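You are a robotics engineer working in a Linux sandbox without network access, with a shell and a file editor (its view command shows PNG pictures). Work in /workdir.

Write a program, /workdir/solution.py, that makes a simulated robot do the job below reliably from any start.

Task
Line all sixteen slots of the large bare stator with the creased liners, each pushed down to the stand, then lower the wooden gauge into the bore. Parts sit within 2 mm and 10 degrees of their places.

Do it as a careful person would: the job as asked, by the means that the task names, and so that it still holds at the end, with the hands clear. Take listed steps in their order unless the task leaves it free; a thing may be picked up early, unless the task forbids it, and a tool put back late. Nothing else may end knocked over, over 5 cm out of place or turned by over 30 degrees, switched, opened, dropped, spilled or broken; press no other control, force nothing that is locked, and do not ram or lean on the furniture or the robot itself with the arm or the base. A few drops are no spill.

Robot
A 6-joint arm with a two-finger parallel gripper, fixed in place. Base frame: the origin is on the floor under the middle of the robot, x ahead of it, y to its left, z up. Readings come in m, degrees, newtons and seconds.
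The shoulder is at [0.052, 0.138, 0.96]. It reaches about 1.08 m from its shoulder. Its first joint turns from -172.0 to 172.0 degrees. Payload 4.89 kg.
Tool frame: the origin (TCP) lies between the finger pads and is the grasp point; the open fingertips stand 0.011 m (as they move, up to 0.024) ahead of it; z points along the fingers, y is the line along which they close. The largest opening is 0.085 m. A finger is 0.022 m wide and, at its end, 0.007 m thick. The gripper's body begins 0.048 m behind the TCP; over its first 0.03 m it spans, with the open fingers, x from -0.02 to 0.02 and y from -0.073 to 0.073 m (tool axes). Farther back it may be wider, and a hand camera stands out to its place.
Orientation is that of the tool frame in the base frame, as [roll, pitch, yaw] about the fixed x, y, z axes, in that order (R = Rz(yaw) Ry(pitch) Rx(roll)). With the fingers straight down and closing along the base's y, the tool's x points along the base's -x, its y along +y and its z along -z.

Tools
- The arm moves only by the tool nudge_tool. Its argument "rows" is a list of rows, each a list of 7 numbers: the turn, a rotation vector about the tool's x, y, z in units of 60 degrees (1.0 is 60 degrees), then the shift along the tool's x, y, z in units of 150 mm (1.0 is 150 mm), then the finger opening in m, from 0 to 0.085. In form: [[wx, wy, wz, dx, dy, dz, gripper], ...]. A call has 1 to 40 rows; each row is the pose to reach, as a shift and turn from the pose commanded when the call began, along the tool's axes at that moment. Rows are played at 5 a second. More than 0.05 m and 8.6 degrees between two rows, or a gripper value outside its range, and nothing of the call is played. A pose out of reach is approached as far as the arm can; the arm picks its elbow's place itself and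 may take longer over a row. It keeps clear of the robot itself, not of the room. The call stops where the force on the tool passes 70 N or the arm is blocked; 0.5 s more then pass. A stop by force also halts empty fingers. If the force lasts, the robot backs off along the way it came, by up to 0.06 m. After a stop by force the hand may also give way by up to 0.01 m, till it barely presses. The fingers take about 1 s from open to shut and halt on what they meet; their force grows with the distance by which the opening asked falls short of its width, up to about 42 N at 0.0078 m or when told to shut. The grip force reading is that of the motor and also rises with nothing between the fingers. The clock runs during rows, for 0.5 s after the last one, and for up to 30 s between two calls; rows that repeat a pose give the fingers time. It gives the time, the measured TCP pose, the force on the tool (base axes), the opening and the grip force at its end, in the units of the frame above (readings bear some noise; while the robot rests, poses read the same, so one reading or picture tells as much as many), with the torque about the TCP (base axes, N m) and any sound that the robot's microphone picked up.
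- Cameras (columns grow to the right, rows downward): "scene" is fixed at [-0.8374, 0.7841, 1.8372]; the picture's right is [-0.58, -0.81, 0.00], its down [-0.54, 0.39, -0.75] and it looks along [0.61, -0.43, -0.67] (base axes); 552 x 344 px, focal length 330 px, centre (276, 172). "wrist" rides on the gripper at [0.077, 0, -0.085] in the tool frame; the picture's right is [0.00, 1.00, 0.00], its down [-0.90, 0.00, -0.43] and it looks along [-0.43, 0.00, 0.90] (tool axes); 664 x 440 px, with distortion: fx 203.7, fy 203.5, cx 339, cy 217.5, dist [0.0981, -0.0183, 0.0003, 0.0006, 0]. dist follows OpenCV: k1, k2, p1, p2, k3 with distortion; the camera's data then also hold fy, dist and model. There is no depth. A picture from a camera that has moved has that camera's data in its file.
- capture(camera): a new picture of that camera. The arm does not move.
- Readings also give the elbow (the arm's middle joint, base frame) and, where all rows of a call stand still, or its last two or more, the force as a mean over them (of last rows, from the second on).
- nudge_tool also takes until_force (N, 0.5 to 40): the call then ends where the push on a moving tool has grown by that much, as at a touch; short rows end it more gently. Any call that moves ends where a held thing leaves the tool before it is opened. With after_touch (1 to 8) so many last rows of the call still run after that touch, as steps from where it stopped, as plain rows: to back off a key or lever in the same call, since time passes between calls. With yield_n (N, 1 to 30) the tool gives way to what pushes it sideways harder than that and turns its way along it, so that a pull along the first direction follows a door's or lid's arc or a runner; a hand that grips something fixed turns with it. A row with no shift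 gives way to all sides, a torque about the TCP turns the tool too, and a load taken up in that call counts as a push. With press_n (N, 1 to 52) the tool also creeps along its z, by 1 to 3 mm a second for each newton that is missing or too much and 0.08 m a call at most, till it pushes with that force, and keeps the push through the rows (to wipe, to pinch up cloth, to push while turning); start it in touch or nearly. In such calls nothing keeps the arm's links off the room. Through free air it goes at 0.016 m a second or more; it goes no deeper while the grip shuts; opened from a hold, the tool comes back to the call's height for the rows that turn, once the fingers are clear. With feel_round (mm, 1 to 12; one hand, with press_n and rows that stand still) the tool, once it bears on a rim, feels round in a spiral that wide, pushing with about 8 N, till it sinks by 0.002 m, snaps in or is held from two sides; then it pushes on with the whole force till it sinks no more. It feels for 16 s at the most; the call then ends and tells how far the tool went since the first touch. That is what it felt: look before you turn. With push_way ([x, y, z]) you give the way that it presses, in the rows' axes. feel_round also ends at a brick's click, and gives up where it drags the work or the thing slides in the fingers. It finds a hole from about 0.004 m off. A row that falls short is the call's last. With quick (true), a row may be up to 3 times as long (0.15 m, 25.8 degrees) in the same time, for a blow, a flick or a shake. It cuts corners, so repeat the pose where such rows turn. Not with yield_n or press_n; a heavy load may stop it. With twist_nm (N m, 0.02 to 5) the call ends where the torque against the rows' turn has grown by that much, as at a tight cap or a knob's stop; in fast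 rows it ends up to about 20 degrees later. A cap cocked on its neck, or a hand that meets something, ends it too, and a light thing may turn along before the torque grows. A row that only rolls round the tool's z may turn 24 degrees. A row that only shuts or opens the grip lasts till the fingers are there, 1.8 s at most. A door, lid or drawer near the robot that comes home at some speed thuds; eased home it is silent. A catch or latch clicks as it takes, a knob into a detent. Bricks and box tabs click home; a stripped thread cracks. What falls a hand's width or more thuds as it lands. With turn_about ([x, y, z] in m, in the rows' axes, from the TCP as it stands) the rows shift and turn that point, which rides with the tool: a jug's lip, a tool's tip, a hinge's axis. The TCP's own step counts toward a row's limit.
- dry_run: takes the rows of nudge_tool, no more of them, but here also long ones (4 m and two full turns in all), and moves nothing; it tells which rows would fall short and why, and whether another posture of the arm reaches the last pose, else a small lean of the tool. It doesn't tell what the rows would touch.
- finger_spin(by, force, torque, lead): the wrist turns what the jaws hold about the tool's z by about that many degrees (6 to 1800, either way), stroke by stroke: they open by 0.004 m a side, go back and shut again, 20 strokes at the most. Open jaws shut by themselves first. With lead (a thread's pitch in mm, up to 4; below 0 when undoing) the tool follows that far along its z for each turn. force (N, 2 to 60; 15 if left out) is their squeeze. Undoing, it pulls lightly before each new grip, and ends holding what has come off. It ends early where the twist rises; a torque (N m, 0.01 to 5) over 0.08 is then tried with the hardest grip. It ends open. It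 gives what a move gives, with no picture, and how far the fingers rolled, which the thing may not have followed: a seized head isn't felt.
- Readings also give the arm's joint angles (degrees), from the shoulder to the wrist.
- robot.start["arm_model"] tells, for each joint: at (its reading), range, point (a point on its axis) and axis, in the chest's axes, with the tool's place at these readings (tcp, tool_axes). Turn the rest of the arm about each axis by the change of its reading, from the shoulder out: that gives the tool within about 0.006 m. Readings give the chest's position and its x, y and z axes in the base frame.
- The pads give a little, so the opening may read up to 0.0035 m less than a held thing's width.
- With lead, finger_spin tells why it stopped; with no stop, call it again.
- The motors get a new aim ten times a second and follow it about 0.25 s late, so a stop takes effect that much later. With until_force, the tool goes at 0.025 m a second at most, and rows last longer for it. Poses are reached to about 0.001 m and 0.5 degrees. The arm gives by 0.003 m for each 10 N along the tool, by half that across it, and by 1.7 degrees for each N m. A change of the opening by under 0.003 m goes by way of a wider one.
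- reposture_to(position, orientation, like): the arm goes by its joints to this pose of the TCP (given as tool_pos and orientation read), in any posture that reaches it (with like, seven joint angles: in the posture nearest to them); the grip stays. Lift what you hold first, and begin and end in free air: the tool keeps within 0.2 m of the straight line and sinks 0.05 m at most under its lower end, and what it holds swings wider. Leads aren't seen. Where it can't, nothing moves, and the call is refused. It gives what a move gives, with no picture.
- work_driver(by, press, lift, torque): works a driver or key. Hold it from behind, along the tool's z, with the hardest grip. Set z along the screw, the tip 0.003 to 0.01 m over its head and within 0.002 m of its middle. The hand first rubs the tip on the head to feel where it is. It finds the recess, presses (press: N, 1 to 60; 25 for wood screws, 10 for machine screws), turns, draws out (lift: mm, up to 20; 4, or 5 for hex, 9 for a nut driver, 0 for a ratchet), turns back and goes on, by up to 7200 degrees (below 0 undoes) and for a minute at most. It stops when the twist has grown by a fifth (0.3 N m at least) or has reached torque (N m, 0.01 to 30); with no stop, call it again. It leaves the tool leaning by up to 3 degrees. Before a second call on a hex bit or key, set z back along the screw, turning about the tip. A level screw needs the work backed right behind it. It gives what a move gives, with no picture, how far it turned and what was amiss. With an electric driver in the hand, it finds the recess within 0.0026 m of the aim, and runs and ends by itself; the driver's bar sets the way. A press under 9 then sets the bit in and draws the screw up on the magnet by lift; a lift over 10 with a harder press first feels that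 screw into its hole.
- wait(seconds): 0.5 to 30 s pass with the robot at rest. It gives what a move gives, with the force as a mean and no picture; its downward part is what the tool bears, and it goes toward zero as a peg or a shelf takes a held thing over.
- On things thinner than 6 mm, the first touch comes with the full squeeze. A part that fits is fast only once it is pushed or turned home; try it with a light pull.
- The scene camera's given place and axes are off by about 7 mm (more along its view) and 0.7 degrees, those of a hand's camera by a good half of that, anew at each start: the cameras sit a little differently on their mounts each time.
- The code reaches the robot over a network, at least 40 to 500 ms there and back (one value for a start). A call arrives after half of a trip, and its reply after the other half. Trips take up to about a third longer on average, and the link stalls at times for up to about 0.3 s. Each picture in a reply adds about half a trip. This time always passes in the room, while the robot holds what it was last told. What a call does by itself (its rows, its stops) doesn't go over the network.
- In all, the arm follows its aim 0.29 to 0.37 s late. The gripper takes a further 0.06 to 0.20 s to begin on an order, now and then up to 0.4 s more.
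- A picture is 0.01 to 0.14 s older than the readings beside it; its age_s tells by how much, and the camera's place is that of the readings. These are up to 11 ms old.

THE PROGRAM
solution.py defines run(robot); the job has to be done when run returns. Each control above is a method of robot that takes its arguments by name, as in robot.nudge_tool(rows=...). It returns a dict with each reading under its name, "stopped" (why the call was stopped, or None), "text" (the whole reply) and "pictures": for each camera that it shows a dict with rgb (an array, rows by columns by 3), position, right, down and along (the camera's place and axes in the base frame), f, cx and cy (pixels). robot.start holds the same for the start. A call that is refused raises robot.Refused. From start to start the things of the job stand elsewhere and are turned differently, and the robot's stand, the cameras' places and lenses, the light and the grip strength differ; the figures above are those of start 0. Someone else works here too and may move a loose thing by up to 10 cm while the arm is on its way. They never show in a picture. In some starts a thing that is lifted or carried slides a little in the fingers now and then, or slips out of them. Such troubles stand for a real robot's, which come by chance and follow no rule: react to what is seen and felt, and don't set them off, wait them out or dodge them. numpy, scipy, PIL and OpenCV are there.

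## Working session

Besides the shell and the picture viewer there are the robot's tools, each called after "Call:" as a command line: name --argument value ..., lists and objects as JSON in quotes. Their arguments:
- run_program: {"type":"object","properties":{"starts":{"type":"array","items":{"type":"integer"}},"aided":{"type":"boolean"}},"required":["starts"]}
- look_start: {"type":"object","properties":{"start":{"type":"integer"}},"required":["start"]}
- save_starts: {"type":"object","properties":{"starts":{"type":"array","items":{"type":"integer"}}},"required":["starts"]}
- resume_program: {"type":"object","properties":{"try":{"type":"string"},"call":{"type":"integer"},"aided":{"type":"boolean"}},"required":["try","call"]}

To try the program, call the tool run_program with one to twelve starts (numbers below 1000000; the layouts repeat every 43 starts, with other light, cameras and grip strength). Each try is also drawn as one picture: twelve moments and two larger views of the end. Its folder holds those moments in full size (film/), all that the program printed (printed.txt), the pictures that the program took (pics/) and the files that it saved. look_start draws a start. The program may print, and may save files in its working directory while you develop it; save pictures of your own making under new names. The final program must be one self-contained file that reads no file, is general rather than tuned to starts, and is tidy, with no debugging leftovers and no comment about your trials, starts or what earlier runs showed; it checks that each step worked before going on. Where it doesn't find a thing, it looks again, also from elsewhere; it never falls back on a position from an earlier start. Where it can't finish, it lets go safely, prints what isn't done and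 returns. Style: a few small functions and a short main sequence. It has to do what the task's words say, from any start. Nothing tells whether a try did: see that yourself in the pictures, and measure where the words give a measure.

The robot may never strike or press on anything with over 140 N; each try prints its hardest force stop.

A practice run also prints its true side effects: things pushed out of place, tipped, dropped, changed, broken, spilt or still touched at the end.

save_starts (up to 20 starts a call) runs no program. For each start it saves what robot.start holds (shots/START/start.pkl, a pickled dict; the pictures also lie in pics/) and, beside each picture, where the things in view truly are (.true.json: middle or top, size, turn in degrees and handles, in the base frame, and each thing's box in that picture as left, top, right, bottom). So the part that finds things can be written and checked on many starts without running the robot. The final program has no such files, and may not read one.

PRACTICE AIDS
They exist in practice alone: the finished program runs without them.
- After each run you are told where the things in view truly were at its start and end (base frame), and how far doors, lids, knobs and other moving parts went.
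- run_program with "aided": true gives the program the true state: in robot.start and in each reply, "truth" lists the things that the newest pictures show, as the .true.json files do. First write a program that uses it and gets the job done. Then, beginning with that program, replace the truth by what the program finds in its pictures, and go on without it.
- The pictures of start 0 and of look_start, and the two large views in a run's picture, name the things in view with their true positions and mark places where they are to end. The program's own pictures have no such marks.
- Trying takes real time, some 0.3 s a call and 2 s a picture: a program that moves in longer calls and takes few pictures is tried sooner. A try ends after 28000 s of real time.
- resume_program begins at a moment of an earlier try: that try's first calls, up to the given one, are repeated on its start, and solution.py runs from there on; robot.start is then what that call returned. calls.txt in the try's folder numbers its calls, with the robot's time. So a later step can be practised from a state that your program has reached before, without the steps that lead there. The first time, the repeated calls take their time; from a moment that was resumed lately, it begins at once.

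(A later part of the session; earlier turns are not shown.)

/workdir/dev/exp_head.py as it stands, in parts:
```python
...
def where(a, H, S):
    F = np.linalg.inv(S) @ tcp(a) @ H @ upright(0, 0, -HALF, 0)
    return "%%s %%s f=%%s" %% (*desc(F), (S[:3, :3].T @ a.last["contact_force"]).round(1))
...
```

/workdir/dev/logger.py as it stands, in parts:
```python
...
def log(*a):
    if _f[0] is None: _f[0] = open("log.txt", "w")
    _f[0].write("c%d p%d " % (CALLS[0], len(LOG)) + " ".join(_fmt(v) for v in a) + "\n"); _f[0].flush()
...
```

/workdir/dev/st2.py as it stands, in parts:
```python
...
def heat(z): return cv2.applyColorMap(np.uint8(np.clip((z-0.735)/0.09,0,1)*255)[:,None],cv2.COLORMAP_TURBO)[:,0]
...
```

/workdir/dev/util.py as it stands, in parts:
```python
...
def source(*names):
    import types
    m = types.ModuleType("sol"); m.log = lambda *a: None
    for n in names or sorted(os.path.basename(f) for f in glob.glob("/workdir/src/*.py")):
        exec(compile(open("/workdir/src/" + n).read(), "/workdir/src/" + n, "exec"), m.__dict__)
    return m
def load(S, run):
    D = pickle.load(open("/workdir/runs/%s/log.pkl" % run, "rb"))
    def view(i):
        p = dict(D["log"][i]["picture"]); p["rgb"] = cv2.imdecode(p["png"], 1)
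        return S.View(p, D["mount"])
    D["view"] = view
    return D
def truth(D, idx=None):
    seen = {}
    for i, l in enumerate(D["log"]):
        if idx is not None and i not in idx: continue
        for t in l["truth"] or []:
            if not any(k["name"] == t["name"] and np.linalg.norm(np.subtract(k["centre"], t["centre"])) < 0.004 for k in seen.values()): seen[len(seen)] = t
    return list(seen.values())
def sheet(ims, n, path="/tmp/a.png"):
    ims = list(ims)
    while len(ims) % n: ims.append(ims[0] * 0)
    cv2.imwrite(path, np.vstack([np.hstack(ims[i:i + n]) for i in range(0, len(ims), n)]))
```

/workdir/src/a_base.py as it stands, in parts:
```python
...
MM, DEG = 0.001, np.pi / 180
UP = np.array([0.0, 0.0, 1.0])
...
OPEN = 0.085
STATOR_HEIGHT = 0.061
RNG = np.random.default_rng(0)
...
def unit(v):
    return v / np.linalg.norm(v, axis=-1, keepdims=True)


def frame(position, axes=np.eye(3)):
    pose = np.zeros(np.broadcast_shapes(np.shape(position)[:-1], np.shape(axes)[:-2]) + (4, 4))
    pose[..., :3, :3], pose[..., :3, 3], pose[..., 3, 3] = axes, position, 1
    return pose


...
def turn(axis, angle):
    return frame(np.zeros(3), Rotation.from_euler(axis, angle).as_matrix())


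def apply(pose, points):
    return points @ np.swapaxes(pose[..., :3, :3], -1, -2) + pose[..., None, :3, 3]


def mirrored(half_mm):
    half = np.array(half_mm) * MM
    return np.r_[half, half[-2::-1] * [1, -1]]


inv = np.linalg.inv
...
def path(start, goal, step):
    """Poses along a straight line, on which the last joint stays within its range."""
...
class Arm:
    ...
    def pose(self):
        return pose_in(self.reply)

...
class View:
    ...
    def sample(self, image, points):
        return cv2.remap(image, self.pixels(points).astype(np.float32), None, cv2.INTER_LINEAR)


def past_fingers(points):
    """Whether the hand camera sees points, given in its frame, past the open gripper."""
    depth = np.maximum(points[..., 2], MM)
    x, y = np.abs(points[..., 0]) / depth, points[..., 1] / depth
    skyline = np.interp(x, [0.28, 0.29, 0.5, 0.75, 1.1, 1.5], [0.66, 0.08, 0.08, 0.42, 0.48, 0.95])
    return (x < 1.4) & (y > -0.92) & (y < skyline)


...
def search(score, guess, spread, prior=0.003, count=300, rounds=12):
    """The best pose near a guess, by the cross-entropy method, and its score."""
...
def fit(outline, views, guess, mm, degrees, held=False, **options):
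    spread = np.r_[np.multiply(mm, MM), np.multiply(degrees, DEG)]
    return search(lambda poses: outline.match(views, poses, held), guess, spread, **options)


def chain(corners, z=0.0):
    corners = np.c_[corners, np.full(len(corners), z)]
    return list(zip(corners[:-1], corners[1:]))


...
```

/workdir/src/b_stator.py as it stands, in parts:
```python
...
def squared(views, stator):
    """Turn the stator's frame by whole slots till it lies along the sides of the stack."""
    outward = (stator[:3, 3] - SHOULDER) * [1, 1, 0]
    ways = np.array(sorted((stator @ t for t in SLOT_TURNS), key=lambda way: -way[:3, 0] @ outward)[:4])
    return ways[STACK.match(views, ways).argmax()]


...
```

View /tmp/a.png

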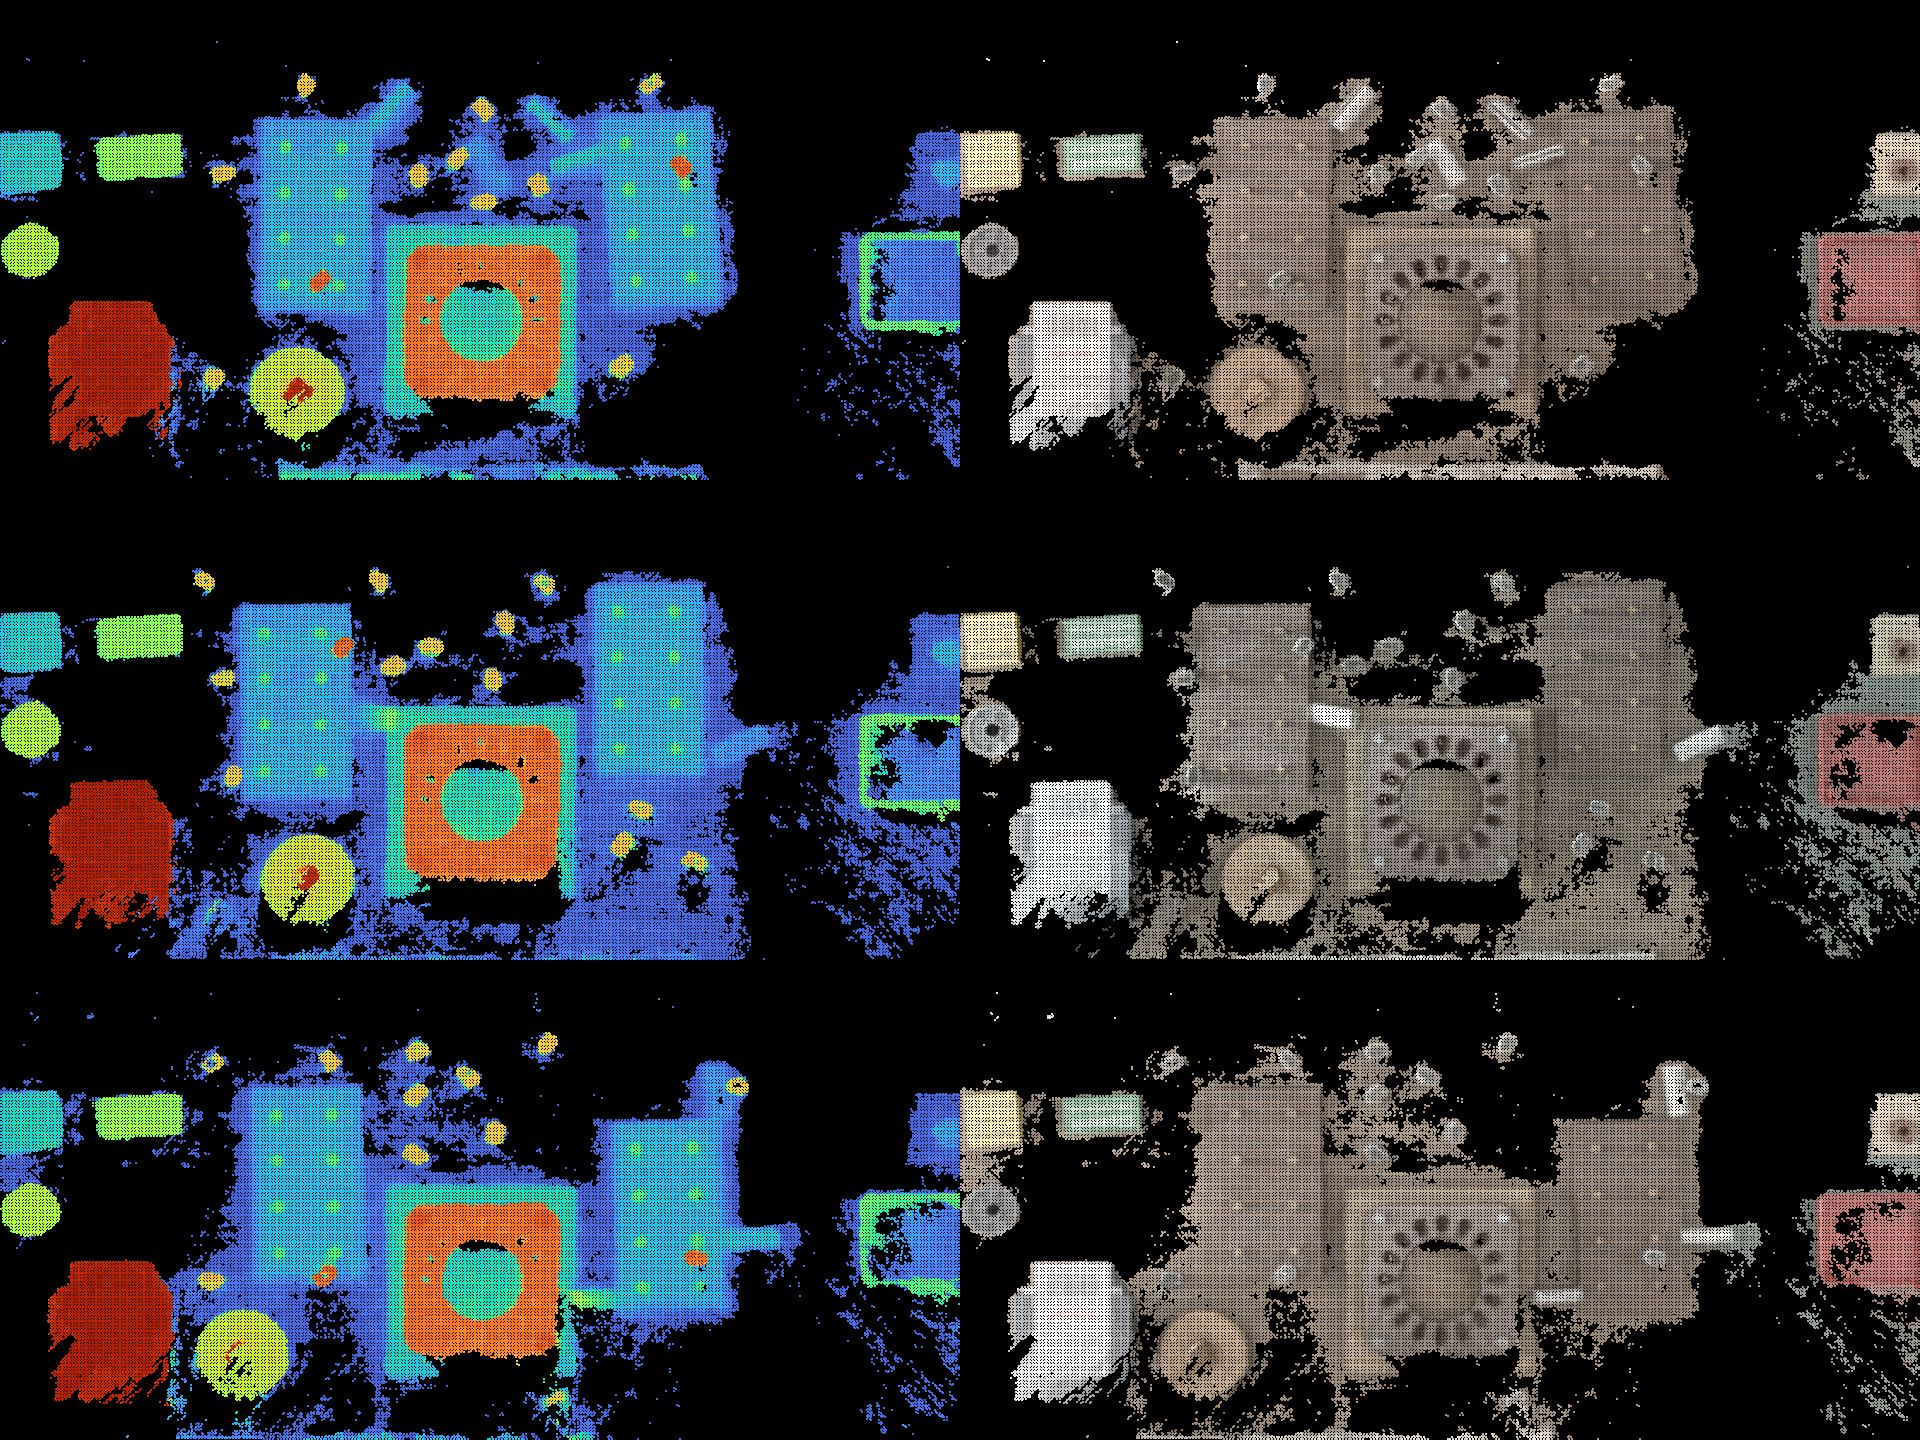

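```bash
cd /workdir; cat > /tmp/t.py <<'E'
import sys; sys.path.insert(0,'/workdir/dev')
from util import *
S=source('a_base.py','b_stator.py'); out=[]
for r in sorted(glob.glob('runs/013_*')):
    r=r[5:]; D=load(S,r); idx=[i for i,l in enumerate(D['log']) if l['tag']=='survey']; V=[D['view'](i) for i in idx]
    st=S.squared([D['view'](i) for i in range(1,11)],D['stator'])
    L=[t for t in truth(D) if 'liner' in t['name'] and 'slot' in t['name']]
    P=np.array([np.add(t['centre'],[0,0,z]) for t in L if t['tilt']==0 for z in np.linspace(-.02,.02,9)])
    g=np.dstack([*np.meshgrid(np.arange(-.22,.1,.01),np.arange(-.3,.2,.01)),np.full((50,32),-0.061)]).reshape(-1,3); B=S.apply(st,g)
    res=[]
    for Q in (P,B):
        c=[]
        for v in V:
            ok=S.past_fingers(S.apply(np.linalg.inv(v.pose),Q))&(np.linalg.norm(Q[:,:2]-v.pose[:2,3],axis=1)<0.18)
            f=np.log(cv2.GaussianBlur(v.rgb.astype(np.float32),(0,0),1)+3); k=v.sample(f,Q[None])[0][ok]; c.append(np.c_[k[:,0]-k[:,2],k[:,1]-(k[:,0]+k[:,2])/2,k[:,1]])
        res.append(np.percentile(np.concatenate(c),[10,50,90],axis=0).T)
    print(r,len(L),'rb',res[0][0],res[1][0],'g',res[0][1][1].round(2),res[1][1][1].round(2),'lum',res[0][2],res[1][2])
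    out.append(V[8].rgb[:280,60:610,::-1])
sheet(out,3)
E
python3 /tmp/t.py
```

```text
013_start0 16 rb [-0.    0.04  0.12] [0.15 0.31 0.41] g 0.04 0.04 lum [4.04 4.69 5.52] [3.93 4.37 4.78]
013_start1 16 rb [0.02 0.07 0.19] [0.28 0.43 0.52] g 0.02 0.03 lum [4.04 4.81 5.52] [3.96 4.37 4.69]
013_start11 16 rb [-0.03  0.14  0.37] [0.33 0.55 0.69] g 0.03 0.04 lum [3.91 5.02 5.55] [3.77 4.38 4.89]
013_start12 16 rb [0.07 0.13 0.27] [0.25 0.44 0.56] g 0.01 0.01 lum [3.77 4.59 5.41] [3.79 4.22 4.59]
013_start18 16 rb [-0.01  0.    0.1 ] [0.2  0.36 0.46] g 0.03 0.03 lum [3.77 4.62 5.47] [3.8  4.3  4.69]
013_start2 16 rb [-0.    0.06  0.2 ] [0.16 0.34 0.48] g 0.02 0.01 lum [3.7  4.47 5.4 ] [3.64 4.18 4.63]
013_start21 16 rb [0.01 0.07 0.17] [0.28 0.42 0.51] g 0.01 0.01 lum [4.08 4.89 5.53] [4.03 4.43 4.69]
013_start26 16 rb [0.02 0.13 0.24] [0.31 0.48 0.58] g 0.0 0.0 lum [4.04 4.87 5.54] [3.91 4.36 4.75]
013_start28 16 rb [-0.1  -0.06  0.05] [0.11 0.25 0.35] g 0.04 0.05 lum [3.77 4.88 5.53] [4.03 4.44 4.76]
013_start35 16 rb [0.01 0.24 0.35] [0.35 0.55 0.68] g 0.02 0.02 lum [4.06 4.78 5.55] [3.88 4.4  4.81]
013_start41 16 rb [0.01 0.17 0.38] [0.31 0.52 0.65] g 0.05 0.05 lum [3.95 4.73 5.52] [3.91 4.37 4.81]
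013_start5 16 rb [0.02 0.22 0.36] [0.34 0.54 0.66] g 0.01 0.01 lum [3.87 4.61 5.49] [3.74 4.32 4.72]
```

View /tmp/a.png

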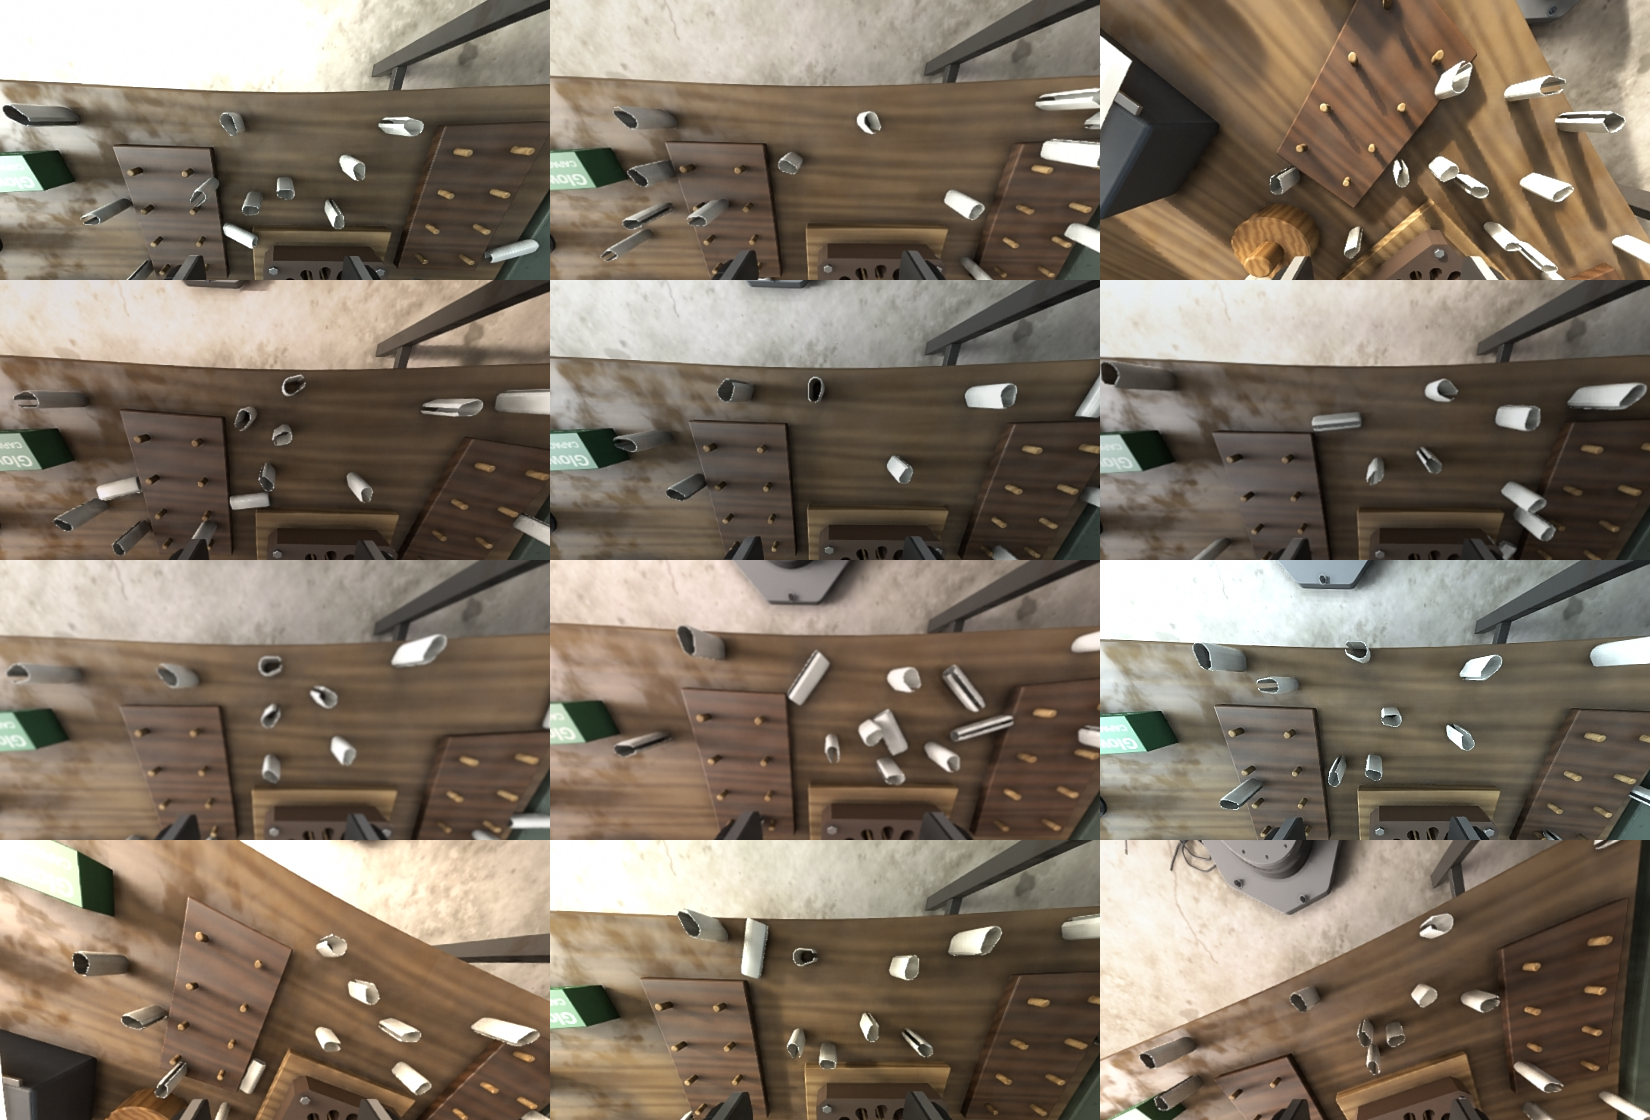

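```bash
cd /workdir; cat > src/c_map.py <<'E'
# ---------------------------------------------------------------- map of the bench

class DepthMap:
    """Depths that stereo finds between two neighbouring views."""
    FOCAL, HALF = 230, np.array([380, 280])

    def __init__(self, left, right, level):
        self.eye, base = left.pose[:3, 3], right.pose[:3, 3] - left.pose[:3, 3]
        x, y = unit(base), unit(np.cross(-UP, base))
        self.axes = np.c_[x, y, np.cross(x, y)]
        column, row = np.meshgrid(*[np.arange(2 * half) for half in self.HALF])
        rays = np.dstack([(np.dstack([column, row]) - self.HALF) / self.FOCAL, np.ones(row.shape)]) @ self.axes.T
        images = [view.sample(np.uint8(np.sqrt(view.rgb * 255.0)), view.pose[:3, 3] + rays) for view in (left, right)]
        clear = [past_fingers(rays @ view.pose[:3, :3]) for view in (left, right)]
        scale, height = self.FOCAL * np.linalg.norm(base), self.eye[2] - level
        least = int(scale / (height + 0.03))
        count = 16 * int(np.ceil((scale / (height - 0.11) - least) / 16))
        matcher = cv2.StereoSGBM_create(least, count, 3, P1=216, P2=1300, disp12MaxDiff=1, preFilterCap=31,
                                        uniquenessRatio=10, speckleWindowSize=30, speckleRange=1,
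                                        mode=cv2.STEREO_SGBM_MODE_HH)
        disparity = np.maximum(matcher.compute(*images) / 16, 1)
        partner = np.maximum(column - disparity.astype(int), 0)
        good = (disparity > least) & clear[0] & np.take_along_axis(clear[1], partner, 1)
        self.depth = np.float32(np.where(good, scale / disparity, np.nan))
        self.points = np.float32(self.eye + rays[good] * self.depth[good, None])
        self.warmth = np.float32(2 * np.log((images[0][..., 0] + 8.0) / (images[0][..., 2] + 8.0)))

    def probe(self, points):
        """How far behind each point the surface seen lies, and how warm its colour is."""
        local = (points - self.eye) @ self.axes
        pixels = np.rint(local[:, :2] / local[:, 2:] * self.FOCAL).astype(int) + self.HALF
        column, row = np.clip(pixels, 0, 2 * self.HALF - 1).T
        return self.depth[row, column] - local[:, 2], self.warmth[row, column]


def surface_points(views, level):
    """Points on which several depth maps agree, and whether each is paler than the wood."""
    maps = [DepthMap(a, b, level) for a, b in zip(views, views[1:])
            if 0.02 < np.linalg.norm(a.pose[:3, 3] - b.pose[:3, 3]) < 0.08]
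    cells = np.concatenate([np.int32(np.rint(m.points[m.points[:, 2] > level - 4 * MM] / CELL)) for m in maps])
    _, first, counts = np.unique(cells @ [1 << 24, 1 << 12, 1], return_index=True, return_counts=True)
    points = cells[first[counts > 1]] * CELL
    agree, through, warmth = np.zeros((3, len(points)))
    for depth_map in maps:
        gap, colour = depth_map.probe(points)
        agree += np.abs(gap) < 2.5 * MM
        through += gap > 4 * MM
        warmth += (np.abs(gap) < 2.5 * MM) * colour
    good = (agree >= 3) & (agree > through)
    warmth = warmth[good] / agree[good]
    return points[good], warmth < np.percentile(warmth, 70) - 0.17


class Relief:
    """Heights over a grid of the base's x and y; zero where nothing was seen."""

    def __init__(self, middle, points):
        self.corner = np.rint(middle[:2] / CELL) * CELL - 0.7
        self.heights = np.zeros((700, 700), np.float32)
        self.add(points)
        self.heights = cv2.medianBlur(self.heights, 3)

    def cells(self, points):
        index = np.clip(np.rint((points[..., :2] - self.corner) / CELL).astype(int), 0, 699)
        return index[..., 0], index[..., 1]

    def add(self, points):
        np.maximum.at(self.heights, self.cells(points), points[..., 2])

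    def under(self, points):
        return self.heights[self.cells(points)]

    def blobs(self, mask):
        """The middle, at the top's height, and the area of each patch of a mask."""
        labels, count = ndimage.label(mask)
        for label in range(1, count + 1):
            cells = np.argwhere(labels == label)
            top = np.median(self.heights[tuple(cells.T)])
            yield np.r_[self.corner + cells.mean(0) * CELL, top], len(cells) * CELL ** 2

    def opened(self, width):
        """The heights without whatever is narrower than a width."""
        disc = cv2.getStructuringElement(cv2.MORPH_ELLIPSE, (int(width / CELL) | 1,) * 2)
        return cv2.morphologyEx(self.heights, cv2.MORPH_OPEN, disc)


E
cat > src/d_liner.py <<'E'
# ---------------------------------------------------------------- liners

SECTION = mirrored([(-9.9, 2.0), (-8.05, 4.98), (2.95, 6.95), (6.42, 6.02), (8.97, 3.48), (9.9, 0)])
NORMALS = unit((np.roll(SECTION, -1, 0) - SECTION)[:, ::-1] * [-1, 1])
HALF_LENGTH = 0.025


class LinerOutline(Outline):
    """Both rims, outside and inside, and the creases and lips that run between them."""

    def __init__(self):
        inner = SECTION - 0.7 * MM * unit(NORMALS + np.roll(NORMALS, 1, 0))
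        rims = [chain(corners, end * HALF_LENGTH) for end in (1, -1) for corners in (SECTION, inner)]
        creases = [(np.r_[corner, -0.023], np.r_[corner, 0.023]) for corner in SECTION]
        super().__init__(sum(rims, []) + creases, 3 * MM)

    def seen_from(self, eyes):
        facing = ((eyes[:, None, :2] - SECTION) * NORMALS).sum(-1) > 0
        walls, before = facing[:, :-1], np.roll(facing, 1, 1)
        rims = [seen for end in (1, -1) for into in [eyes[:, 2:] * end > HALF_LENGTH]
                for seen in (walls != into, walls & into)]
        creases = facing != before
        creases[:, [0, -1]] |= facing[:, -1:]
        return np.hstack(rims + [creases])[:, self.index]


LINER = LinerOutline()


def distance_to(liner, points):
    """Roughly how far points lie outside of a liner; for one pose or many."""
    local = np.abs(apply(inv(liner), points))
    return np.maximum((np.hypot(local[..., 0] / 1.4, local[..., 1]) - 7 * MM), local[..., 2] - HALF_LENGTH)


def nearest_views(views, point, count=8):
    clear = [view for view in views if past_fingers(apply(inv(view.pose), point[None]))[0]]
    return sorted(clear, key=lambda view: np.linalg.norm(view.pose[:3, 3] - point))[:count]


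def fit_liner(views, guess, mm, tilt):
    """Fit a liner near a guess, whichever way its slit faces."""
    tries = [fit(LINER, views, guess @ turn("z", angle), mm, [tilt, tilt, 20], count=100, rounds=6)
             for angle in np.arange(6) * np.pi / 3]
    tries = sorted(tries, key=lambda found: -found[1])[:3]
    return max((fit(LINER, views, pose, np.divide(mm, 2), [tilt / 2, tilt / 2, 8], count=150, rounds=8)
                for pose, _ in tries), key=lambda found: found[1])


def standing_liners(views, relief, level):
    """Liners that stand show as narrow peaks of the relief."""
    peaks = (relief.heights - relief.opened(0.03) > 0.012) & (relief.heights > level + 0.04)
    for top, area in relief.blobs(peaks):
        near = nearest_views(views, top)
        if 60 * MM ** 2 < area < 600 * MM ** 2 and near:
            yield fit_liner(near, frame(top - HALF_LENGTH * UP), [2, 2, 2], 0)


def lying_liners(views, points):
    """Liners that lie or lean show as strips of pale points."""
    while len(points):
        tree = cKDTree(points)
        crowd = tree.query_ball_point(points, 0.008, return_length=True)
        seed = points[crowd.argmax()]
        if crowd.max() < 25:
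            return
        near = points[tree.query_ball_point(seed, 0.055)]

        def filled(poses):
            local = apply(inv(poses), near[::2])
            across = np.hypot(local[..., 0], local[..., 1])
            return (np.exp(-(across / 0.007) ** 4 - (local[..., 2] / HALF_LENGTH) ** 8)).sum(1) / 150

        starts = [frame(seed) @ turn("z", angle) @ turn("y", np.pi / 2) for angle in np.arange(4) * np.pi / 4]
        strip = max((search(filled, start, [0.003, 0.005, 0.012, 0.4, 0.4, 0], count=100, rounds=8)
                     for start in starts), key=lambda found: found[1])[0]
        pose, score = fit_liner(nearest_views(views, seed), frame(-3 * MM * UP) @ strip, [2, 2, 3], 5)
        yield pose, score
        points = points[(distance_to(pose, points) > 4 * MM) & (np.linalg.norm(points - seed, axis=1) > 0.008)]


E
sed -i 's/^STATOR_HEIGHT = 0.061/STATOR_HEIGHT = 0.061\nCELL = 0.002/' src/a_base.py
cat > dev/det1.py <<'E'
import sys; sys.path.insert(0,'/workdir/dev')
from util import *
from st2 import top, heat
S=source()
def errs(T,L):
    t=min(L,key=lambda t:np.linalg.norm(T[:3,3]-t['centre'])); d=(T[:3,3]-t['centre'])*1000
    yaw=(np.degrees(np.arctan2(T[1,0],T[0,0]))-t['yaw']+180)%360-180
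    return t,d,yaw,np.degrees(np.arccos(min(1,abs(T[2,2]))))
out=[]
for r in sys.argv[1:]:
    D=load(S,r); V=[D['view'](i) for i,l in enumerate(D['log']) if l['tag']=='survey']; st=S.squared([D['view'](i) for i in range(1,11)],D['stator'])
    L=[t for t in truth(D) if 'slot liner' in t['name']]; level=st[2,3]-0.061
    t0=time.time(); f='/tmp/pts_%s.pkl'%r
    if not os.path.exists(f): pickle.dump(S.surface_points(V,level),open(f,'wb'))
    P,pale=pickle.load(open(f,'rb')); R=S.Relief(st[:3,3],P); t1=time.time()
    found=list(S.standing_liners(V,R,level)); t2=time.time()
    good=[(s,*errs(T,L)) for T,s in found if np.linalg.norm(errs(T,L)[1])<4 and errs(T,L)[0]['tilt']==0]
    print(r,'stand',len(good),'/',sum(t['tilt']==0 for t in L),'scores',np.sort([g[0] for g in good])[[0,1,-1]],'d',np.abs([g[2] for g in good]).max(0),'yaw',np.sort(np.abs([g[3] for g in good]))[-3:],'false',[(round(s,2),S.apply(np.linalg.inv(st),T[None,:3,3])[0].round(2).tolist()) for T,s in found if not(np.linalg.norm(errs(T,L)[1])<4 and errs(T,L)[0]['tilt']==0)],'t %.0f %.0f'%(t1-t0,t2-t1))
    for t in L:
        if t['tilt']==0 and not any(g[1] is t for g in good): print('   missed',S.apply(np.linalg.inv(st),np.array([t['centre']]))[0])
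    k=pale&(P[:,2]>level+0.006)
    out+=[top(P,heat(P[:,2]),st)[::2,::2],top(P[k],heat(P[k,2]),st)[::2,::2]]
sheet(out,4)
E
python3 dev/det1.py $(cd runs; ls -d 013_*)
```

```text
Still running in the background as job /tmp/bash_jobs.1000/31f3d763c19c (pid 1068).
```

View /tmp/a.png

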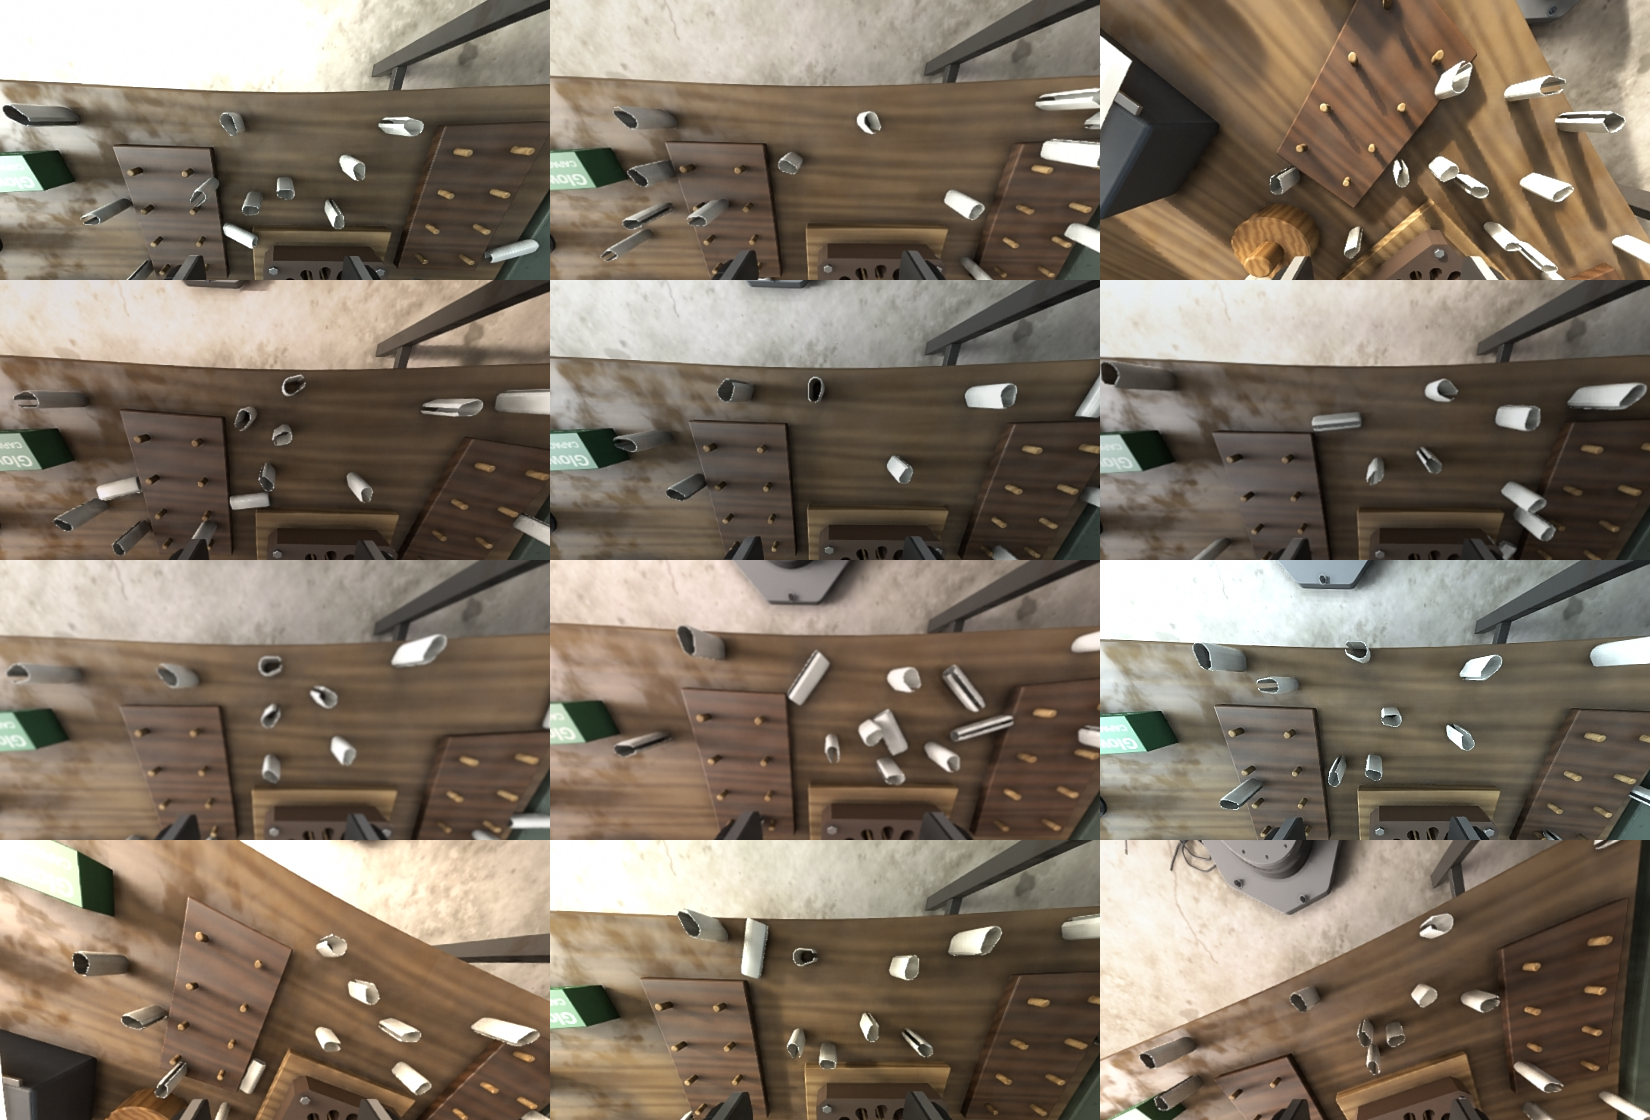

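```bash
cat /tmp/bash_jobs.1000/31f3d763c19c/stdout /tmp/bash_jobs.1000/31f3d763c19c/stderr; ls -la /tmp/pts_*; top -bn1 | head -12
```

```text
013_start0 stand 13 / 14 scores [0.61 0.64 0.71] d [0.78 0.73 1.98] yaw [2.55 2.82 3.11] false [(0.29, [0.06, 0.07, -0.02]), (0.39, [0.04, 0.04, -0.02]), (0.23, [0.17, 0.14, -0.04]), (0.28, [0.06, -0.06, -0.02]), (0.33, [0.11, -0.15, -0.04]), (0.25, [0.1, -0.17, -0.04]), (0.33, [0.1, -0.21, -0.04]), (0.28, [0.19, -0.13, -0.02]), (0.29, [0.19, -0.14, -0.04]), (0.17, [0.09, -0.32, -0.01]), (0.18, [0.04, -0.43, -0.02]), (0.18, [0.11, -0.4, -0.01])] t 16 45
   missed [ 0.11 -0.27 -0.04]
013_start1 stand 15 / 15 scores [0.64 0.65 0.76] d [1.32 1.33 1.72] yaw [1.43 2.15 2.41] false [(0.2, [0.18, 0.04, -0.03]), (0.3, [0.09, -0.16, -0.04]), (0.36, [0.08, -0.2, -0.01]), (0.3, [0.09, -0.23, -0.04]), (0.18, [0.1, -0.36, -0.01]), (0.19, [0.12, -0.4, -0.01]), (0.18, [0.11, -0.42, -0.01])] t 15 40
   missed [ 0.1  -0.28 -0.04]
013_start11 stand 13 / 14 scores [0.65 0.67 0.75] d [0.75 0.55 1.56] yaw [1.42 1.65 1.82] false [(0.24, [0.18, 0.0, -0.03]), (0.21, [0.12, -0.42, -0.01])] t 13 28
   missed [-0.09  0.23 -0.02]
013_start12 stand 13 / 14 scores [0.59 0.6  0.71] d [0.64 1.46 1.92] yaw [2.6  3.21 4.72] false [(0.19, [-0.02, 0.08, -0.02]), (0.26, [0.06, 0.07, -0.02]), (0.23, [0.07, 0.02, -0.02]), (0.25, [0.17, -0.04, -0.03]), (0.36, [0.17, -0.16, -0.02]), (0.19, [0.04, -0.42, -0.01]), (0.24, [0.09, -0.4, -0.01]), (0.17, [0.07, -0.42, -0.01])] t 12 37
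   missed [ 0.1   0.13 -0.04]
013_start18 stand 11 / 13 scores [0.52 0.64 0.75] d [0.57 0.88 1.59] yaw [1.5  1.67 3.5 ] false [(0.22, [-0.07, 0.02, -0.02]), (0.38, [0.05, 0.02, -0.02]), (0.19, [0.07, 0.02, -0.03]), (0.22, [0.18, -0.04, -0.03]), (0.23, [0.17, -0.07, -0.04]), (0.31, [0.1, -0.16, -0.04]), (0.34, [0.17, -0.1, -0.04]), (0.25, [0.18, -0.13, -0.02]), (0.31, [0.09, -0.23, -0.04]), (0.25, [-0.01, -0.34, -0.01]), (0.16, [0.06, -0.32, -0.01]), (0.15, [0.1, -0.32, -0.01]), (0.24, [0.09, -0.34, -0.01]), (0.19, [0.11, -0.42, -0.01])] t 13 45
   missed [ 0.08  0.14 -0.04]
   missed [ 0.11 -0.28 -0.04]
013_start2 stand 12 / 13 scores [0.56 0.57 0.67] d [0.69 1.06 1.67] yaw [3.55 3.6  4.05] false [(0.18, [0.18, 0.09, -0.03]), (0.25, [0.17, 0.05, -0.04]), (0.28, [0.1, -0.17, -0.04]), (0.28, [0.1, -0.2, -0.04]), (0.27, [0.09, -0.22, -0.04]), (0.18, [0.06, -0.32, -0.01]), (0.16, [0.07, -0.34, -0.01]), (0.16, [0.1, -0.37, -0.01]), (0.19, [0.12, -0.4, -0.01])] t 13 32
   missed [ 0.09  0.18 -0.04]
013_start21 stand 12 / 13 scores [0.56 0.57 0.67] d [0.73 0.41 2.05] yaw [1.67 1.85 1.95] false [(0.18, [-0.02, 0.07, -0.02]), (0.42, [-0.06, 0.0, -0.02]), (0.27, [-0.03, 0.04, -0.03]), (0.18, [0.18, 0.09, -0.03]), (0.23, [0.18, 0.07, -0.02]), (0.19, [0.18, 0.04, -0.03]), (0.22, [0.19, 0.01, -0.02]), (0.23, [0.19, -0.04, -0.02]), (0.14, [0.18, -0.08, -0.03]), (0.26, [0.1, -0.22, -0.04]), (0.18, [0.07, -0.24, -0.04]), (0.17, [0.09, -0.24, -0.04]), (0.27, [0.1, -0.27, -0.04]), (0.15, [0.08, -0.32, -0.01]), (0.15, [0.11, -0.37, -0.01]), (0.35, [0.18, -0.29, -0.04]), (0.17, [0.05, -0.42, -0.01]), (0.18, [0.11, -0.42, -0.01])] t 12 47
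   missed [ 0.12  0.08 -0.04]
013_start26 stand 12 / 12 scores [0.56 0.59 0.66] d [0.84 0.89 2.15] yaw [1.87 2.32 3.3 ] false [(0.29, [0.06, 0.06, -0.02]), (0.21, [0.18, 0.15, -0.02]), (0.25, [0.06, 0.01, -0.03]), (0.25, [0.18, 0.07, -0.02]), (0.31, [0.17, -0.08, -0.03]), (0.22, [0.17, -0.13, -0.02]), (0.2, [0.11, -0.4, -0.01])] t 13 34
013_start28 stand 14 / 15 scores [0.67 0.67 0.72] d [1.21 0.39 1.19] yaw [1.44 1.81 2.06] false [(0.3, [0.06, 0.07, -0.02]), (0.29, [0.18, 0.16, -0.03]), (0.35, [0.02, -0.17, -0.04]), (0.3, [0.11, -0.17, -0.04]), (0.31, [0.17, -0.12, -0.04]), (0.32, [0.09, -0.21, -0.04]), (0.26, [0.18, -0.16, -0.02]), (0.35, [0.18, -0.24, -0.04]), (0.18, [0.07, -0.34, -0.01]), (0.25, [0.09, -0.34, -0.01]), (0.18, [0.05, -0.42, -0.01]), (0.18, [0.09, -0.41, -0.01]), (0.19, [0.1, -0.42, -0.01])] t 14 49
   missed [ 0.12  0.09 -0.04]
   missed [ 0.08  0.13 -0.04]
013_start35 stand 13 / 14 scores [0.61 0.62 0.72] d [0.73 1.28 1.61] yaw [2.49 2.89 3.62] false [(0.31, [-0.06, -0.0, -0.02]), (0.29, [-0.03, 0.04, -0.02]), (0.47, [-0.06, -0.0, -0.03]), (0.22, [0.18, 0.18, -0.04]), (0.39, [0.05, 0.02, -0.02]), (0.21, [0.07, 0.02, -0.02]), (0.19, [0.17, 0.1, -0.04]), (0.2, [0.18, 0.01, -0.02]), (0.33, [0.18, -0.03, -0.02]), (0.23, [0.18, -0.06, -0.03]), (0.28, [0.17, -0.19, -0.04]), (0.21, [0.12, -0.42, -0.01])] t 13 32
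   missed [-0.02  0.26 -0.04]
013_start41 stand 14 / 15 scores [0.63 0.63 0.71] d [0.66 1.05 1.35] yaw [1.12 2.   3.27] false [(0.21, [-0.02, 0.07, -0.02]), (0.23, [-0.06, -0.0, -0.02]), (0.28, [-0.03, 0.04, -0.03]), (0.44, [-0.06, -0.0, -0.03]), (0.23, [0.07, 0.06, -0.02]), (0.26, [0.18, 0.04, -0.03]), (0.3, [0.07, -0.06, -0.02]), (0.24, [0.17, -0.07, -0.03]), (0.43, [0.17, -0.13, -0.03]), (0.37, [0.11, -0.2, -0.04]), (0.35, [0.1, -0.24, -0.04]), (0.31, [0.12, -0.21, -0.05]), (0.16, [0.07, -0.34, -0.01]), (0.2, [0.09, -0.36, -0.01]), (0.16, [0.05, -0.43, -0.01])] t 14 45
   missed [ 0.09  0.16 -0.04]
013_start5 stand 13 / 15 scores [0.6  0.61 0.73] d [1.28 1.14 1.78] yaw [2.09 2.18 2.68] false [(0.24, [0.16, 0.46, -0.04]), (0.19, [-0.07, 0.02, -0.03]), (0.2, [-0.02, -0.07, -0.02]), (0.41, [0.06, -0.0, -0.03]), (0.39, [0.06, -0.0, -0.03]), (0.38, [-0.02, -0.1, -0.04]), (0.29, [0.19, 0.07, -0.02]), (0.29, [0.19, 0.01, -0.02]), (0.25, [0.18, -0.02, -0.02]), (0.26, [0.17, -0.12, -0.04]), (0.31, [0.08, -0.22, -0.04])] t 11 41
   missed [-0.24  0.24 -0.04]
   missed [ 0.02 -0.27 -0.04]
-rw-r--r-- 1 agent agent 9308348 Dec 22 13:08 /tmp/pts_013_start0.pkl
-rw-r--r-- 1 agent agent 8939973 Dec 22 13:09 /tmp/pts_013_start1.pkl
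-rw-r--r-- 1 agent agent 7407723 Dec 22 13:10 /tmp/pts_013_start11.pkl
-rw-r--r-- 1 agent agent 8632148 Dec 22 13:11 /tmp/pts_013_start12.pkl
-rw-r--r-- 1 agent agent 9248998 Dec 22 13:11 /tmp/pts_013_start18.pkl
-rw-r--r-- 1 agent agent 8744123 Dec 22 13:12 /tmp/pts_013_start2.pkl
-rw-r--r-- 1 agent agent 8932948 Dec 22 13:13 /tmp/pts_013_start21.pkl
-rw-r--r-- 1 agent agent 9076698 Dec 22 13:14 /tmp/pts_013_start26.pkl
-rw-r--r-- 1 agent agent 9391448 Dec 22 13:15 /tmp/pts_013_start28.pkl
-rw-r--r-- 1 agent agent 8951073 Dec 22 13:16 /tmp/pts_013_start35.pkl
-rw-r--r-- 1 agent agent 8646598 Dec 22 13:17 /tmp/pts_013_start41.pkl
-rw-r--r-- 1 agent agent 7896023 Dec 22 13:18 /tmp/pts_013_start5.pkl
top - 13:20:58 up 24 min,  0 users,  load average: 0.12, 0.60, 0.49
Tasks: 81 total, 1 running, 80 sleep, 0 d-sleep, 0 stopped, 0 zombie
%Cpu(s):  0.0 us,  2.4 sy,  0.0 ni, 97.6 id,  0.0 wa,  0.0 hi,  0.0 si,  0.0 st 
MiB Mem :   3984.8 total,   3640.0 free,    327.5 used,    236.7 buff/cache     
MiB Swap:      0.0 total,      0.0 free,      0.0 used.   3657.3 avail Mem 

  PID USER      PR  NI    VIRT    RES    SHR S  %CPU  %MEM     TIME+ COMMAND
    1 root      10 -10   63072  12548  10048 S   0.0   0.3   0:06.06 process_a+
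    2 root      20   0       0      0      0 S   0.0   0.0   0:00.00 kthreadd
    3 root      20   0       0      0      0 S   0.0   0.0   0:00.00 pool_work+
    4 root       0 -20       0      0      0 I   0.0   0.0   0:00.00 kworker/R+
    5 root       0 -20       0      0      0 I   0.0   0.0   0:00.00 kworker/R+
```

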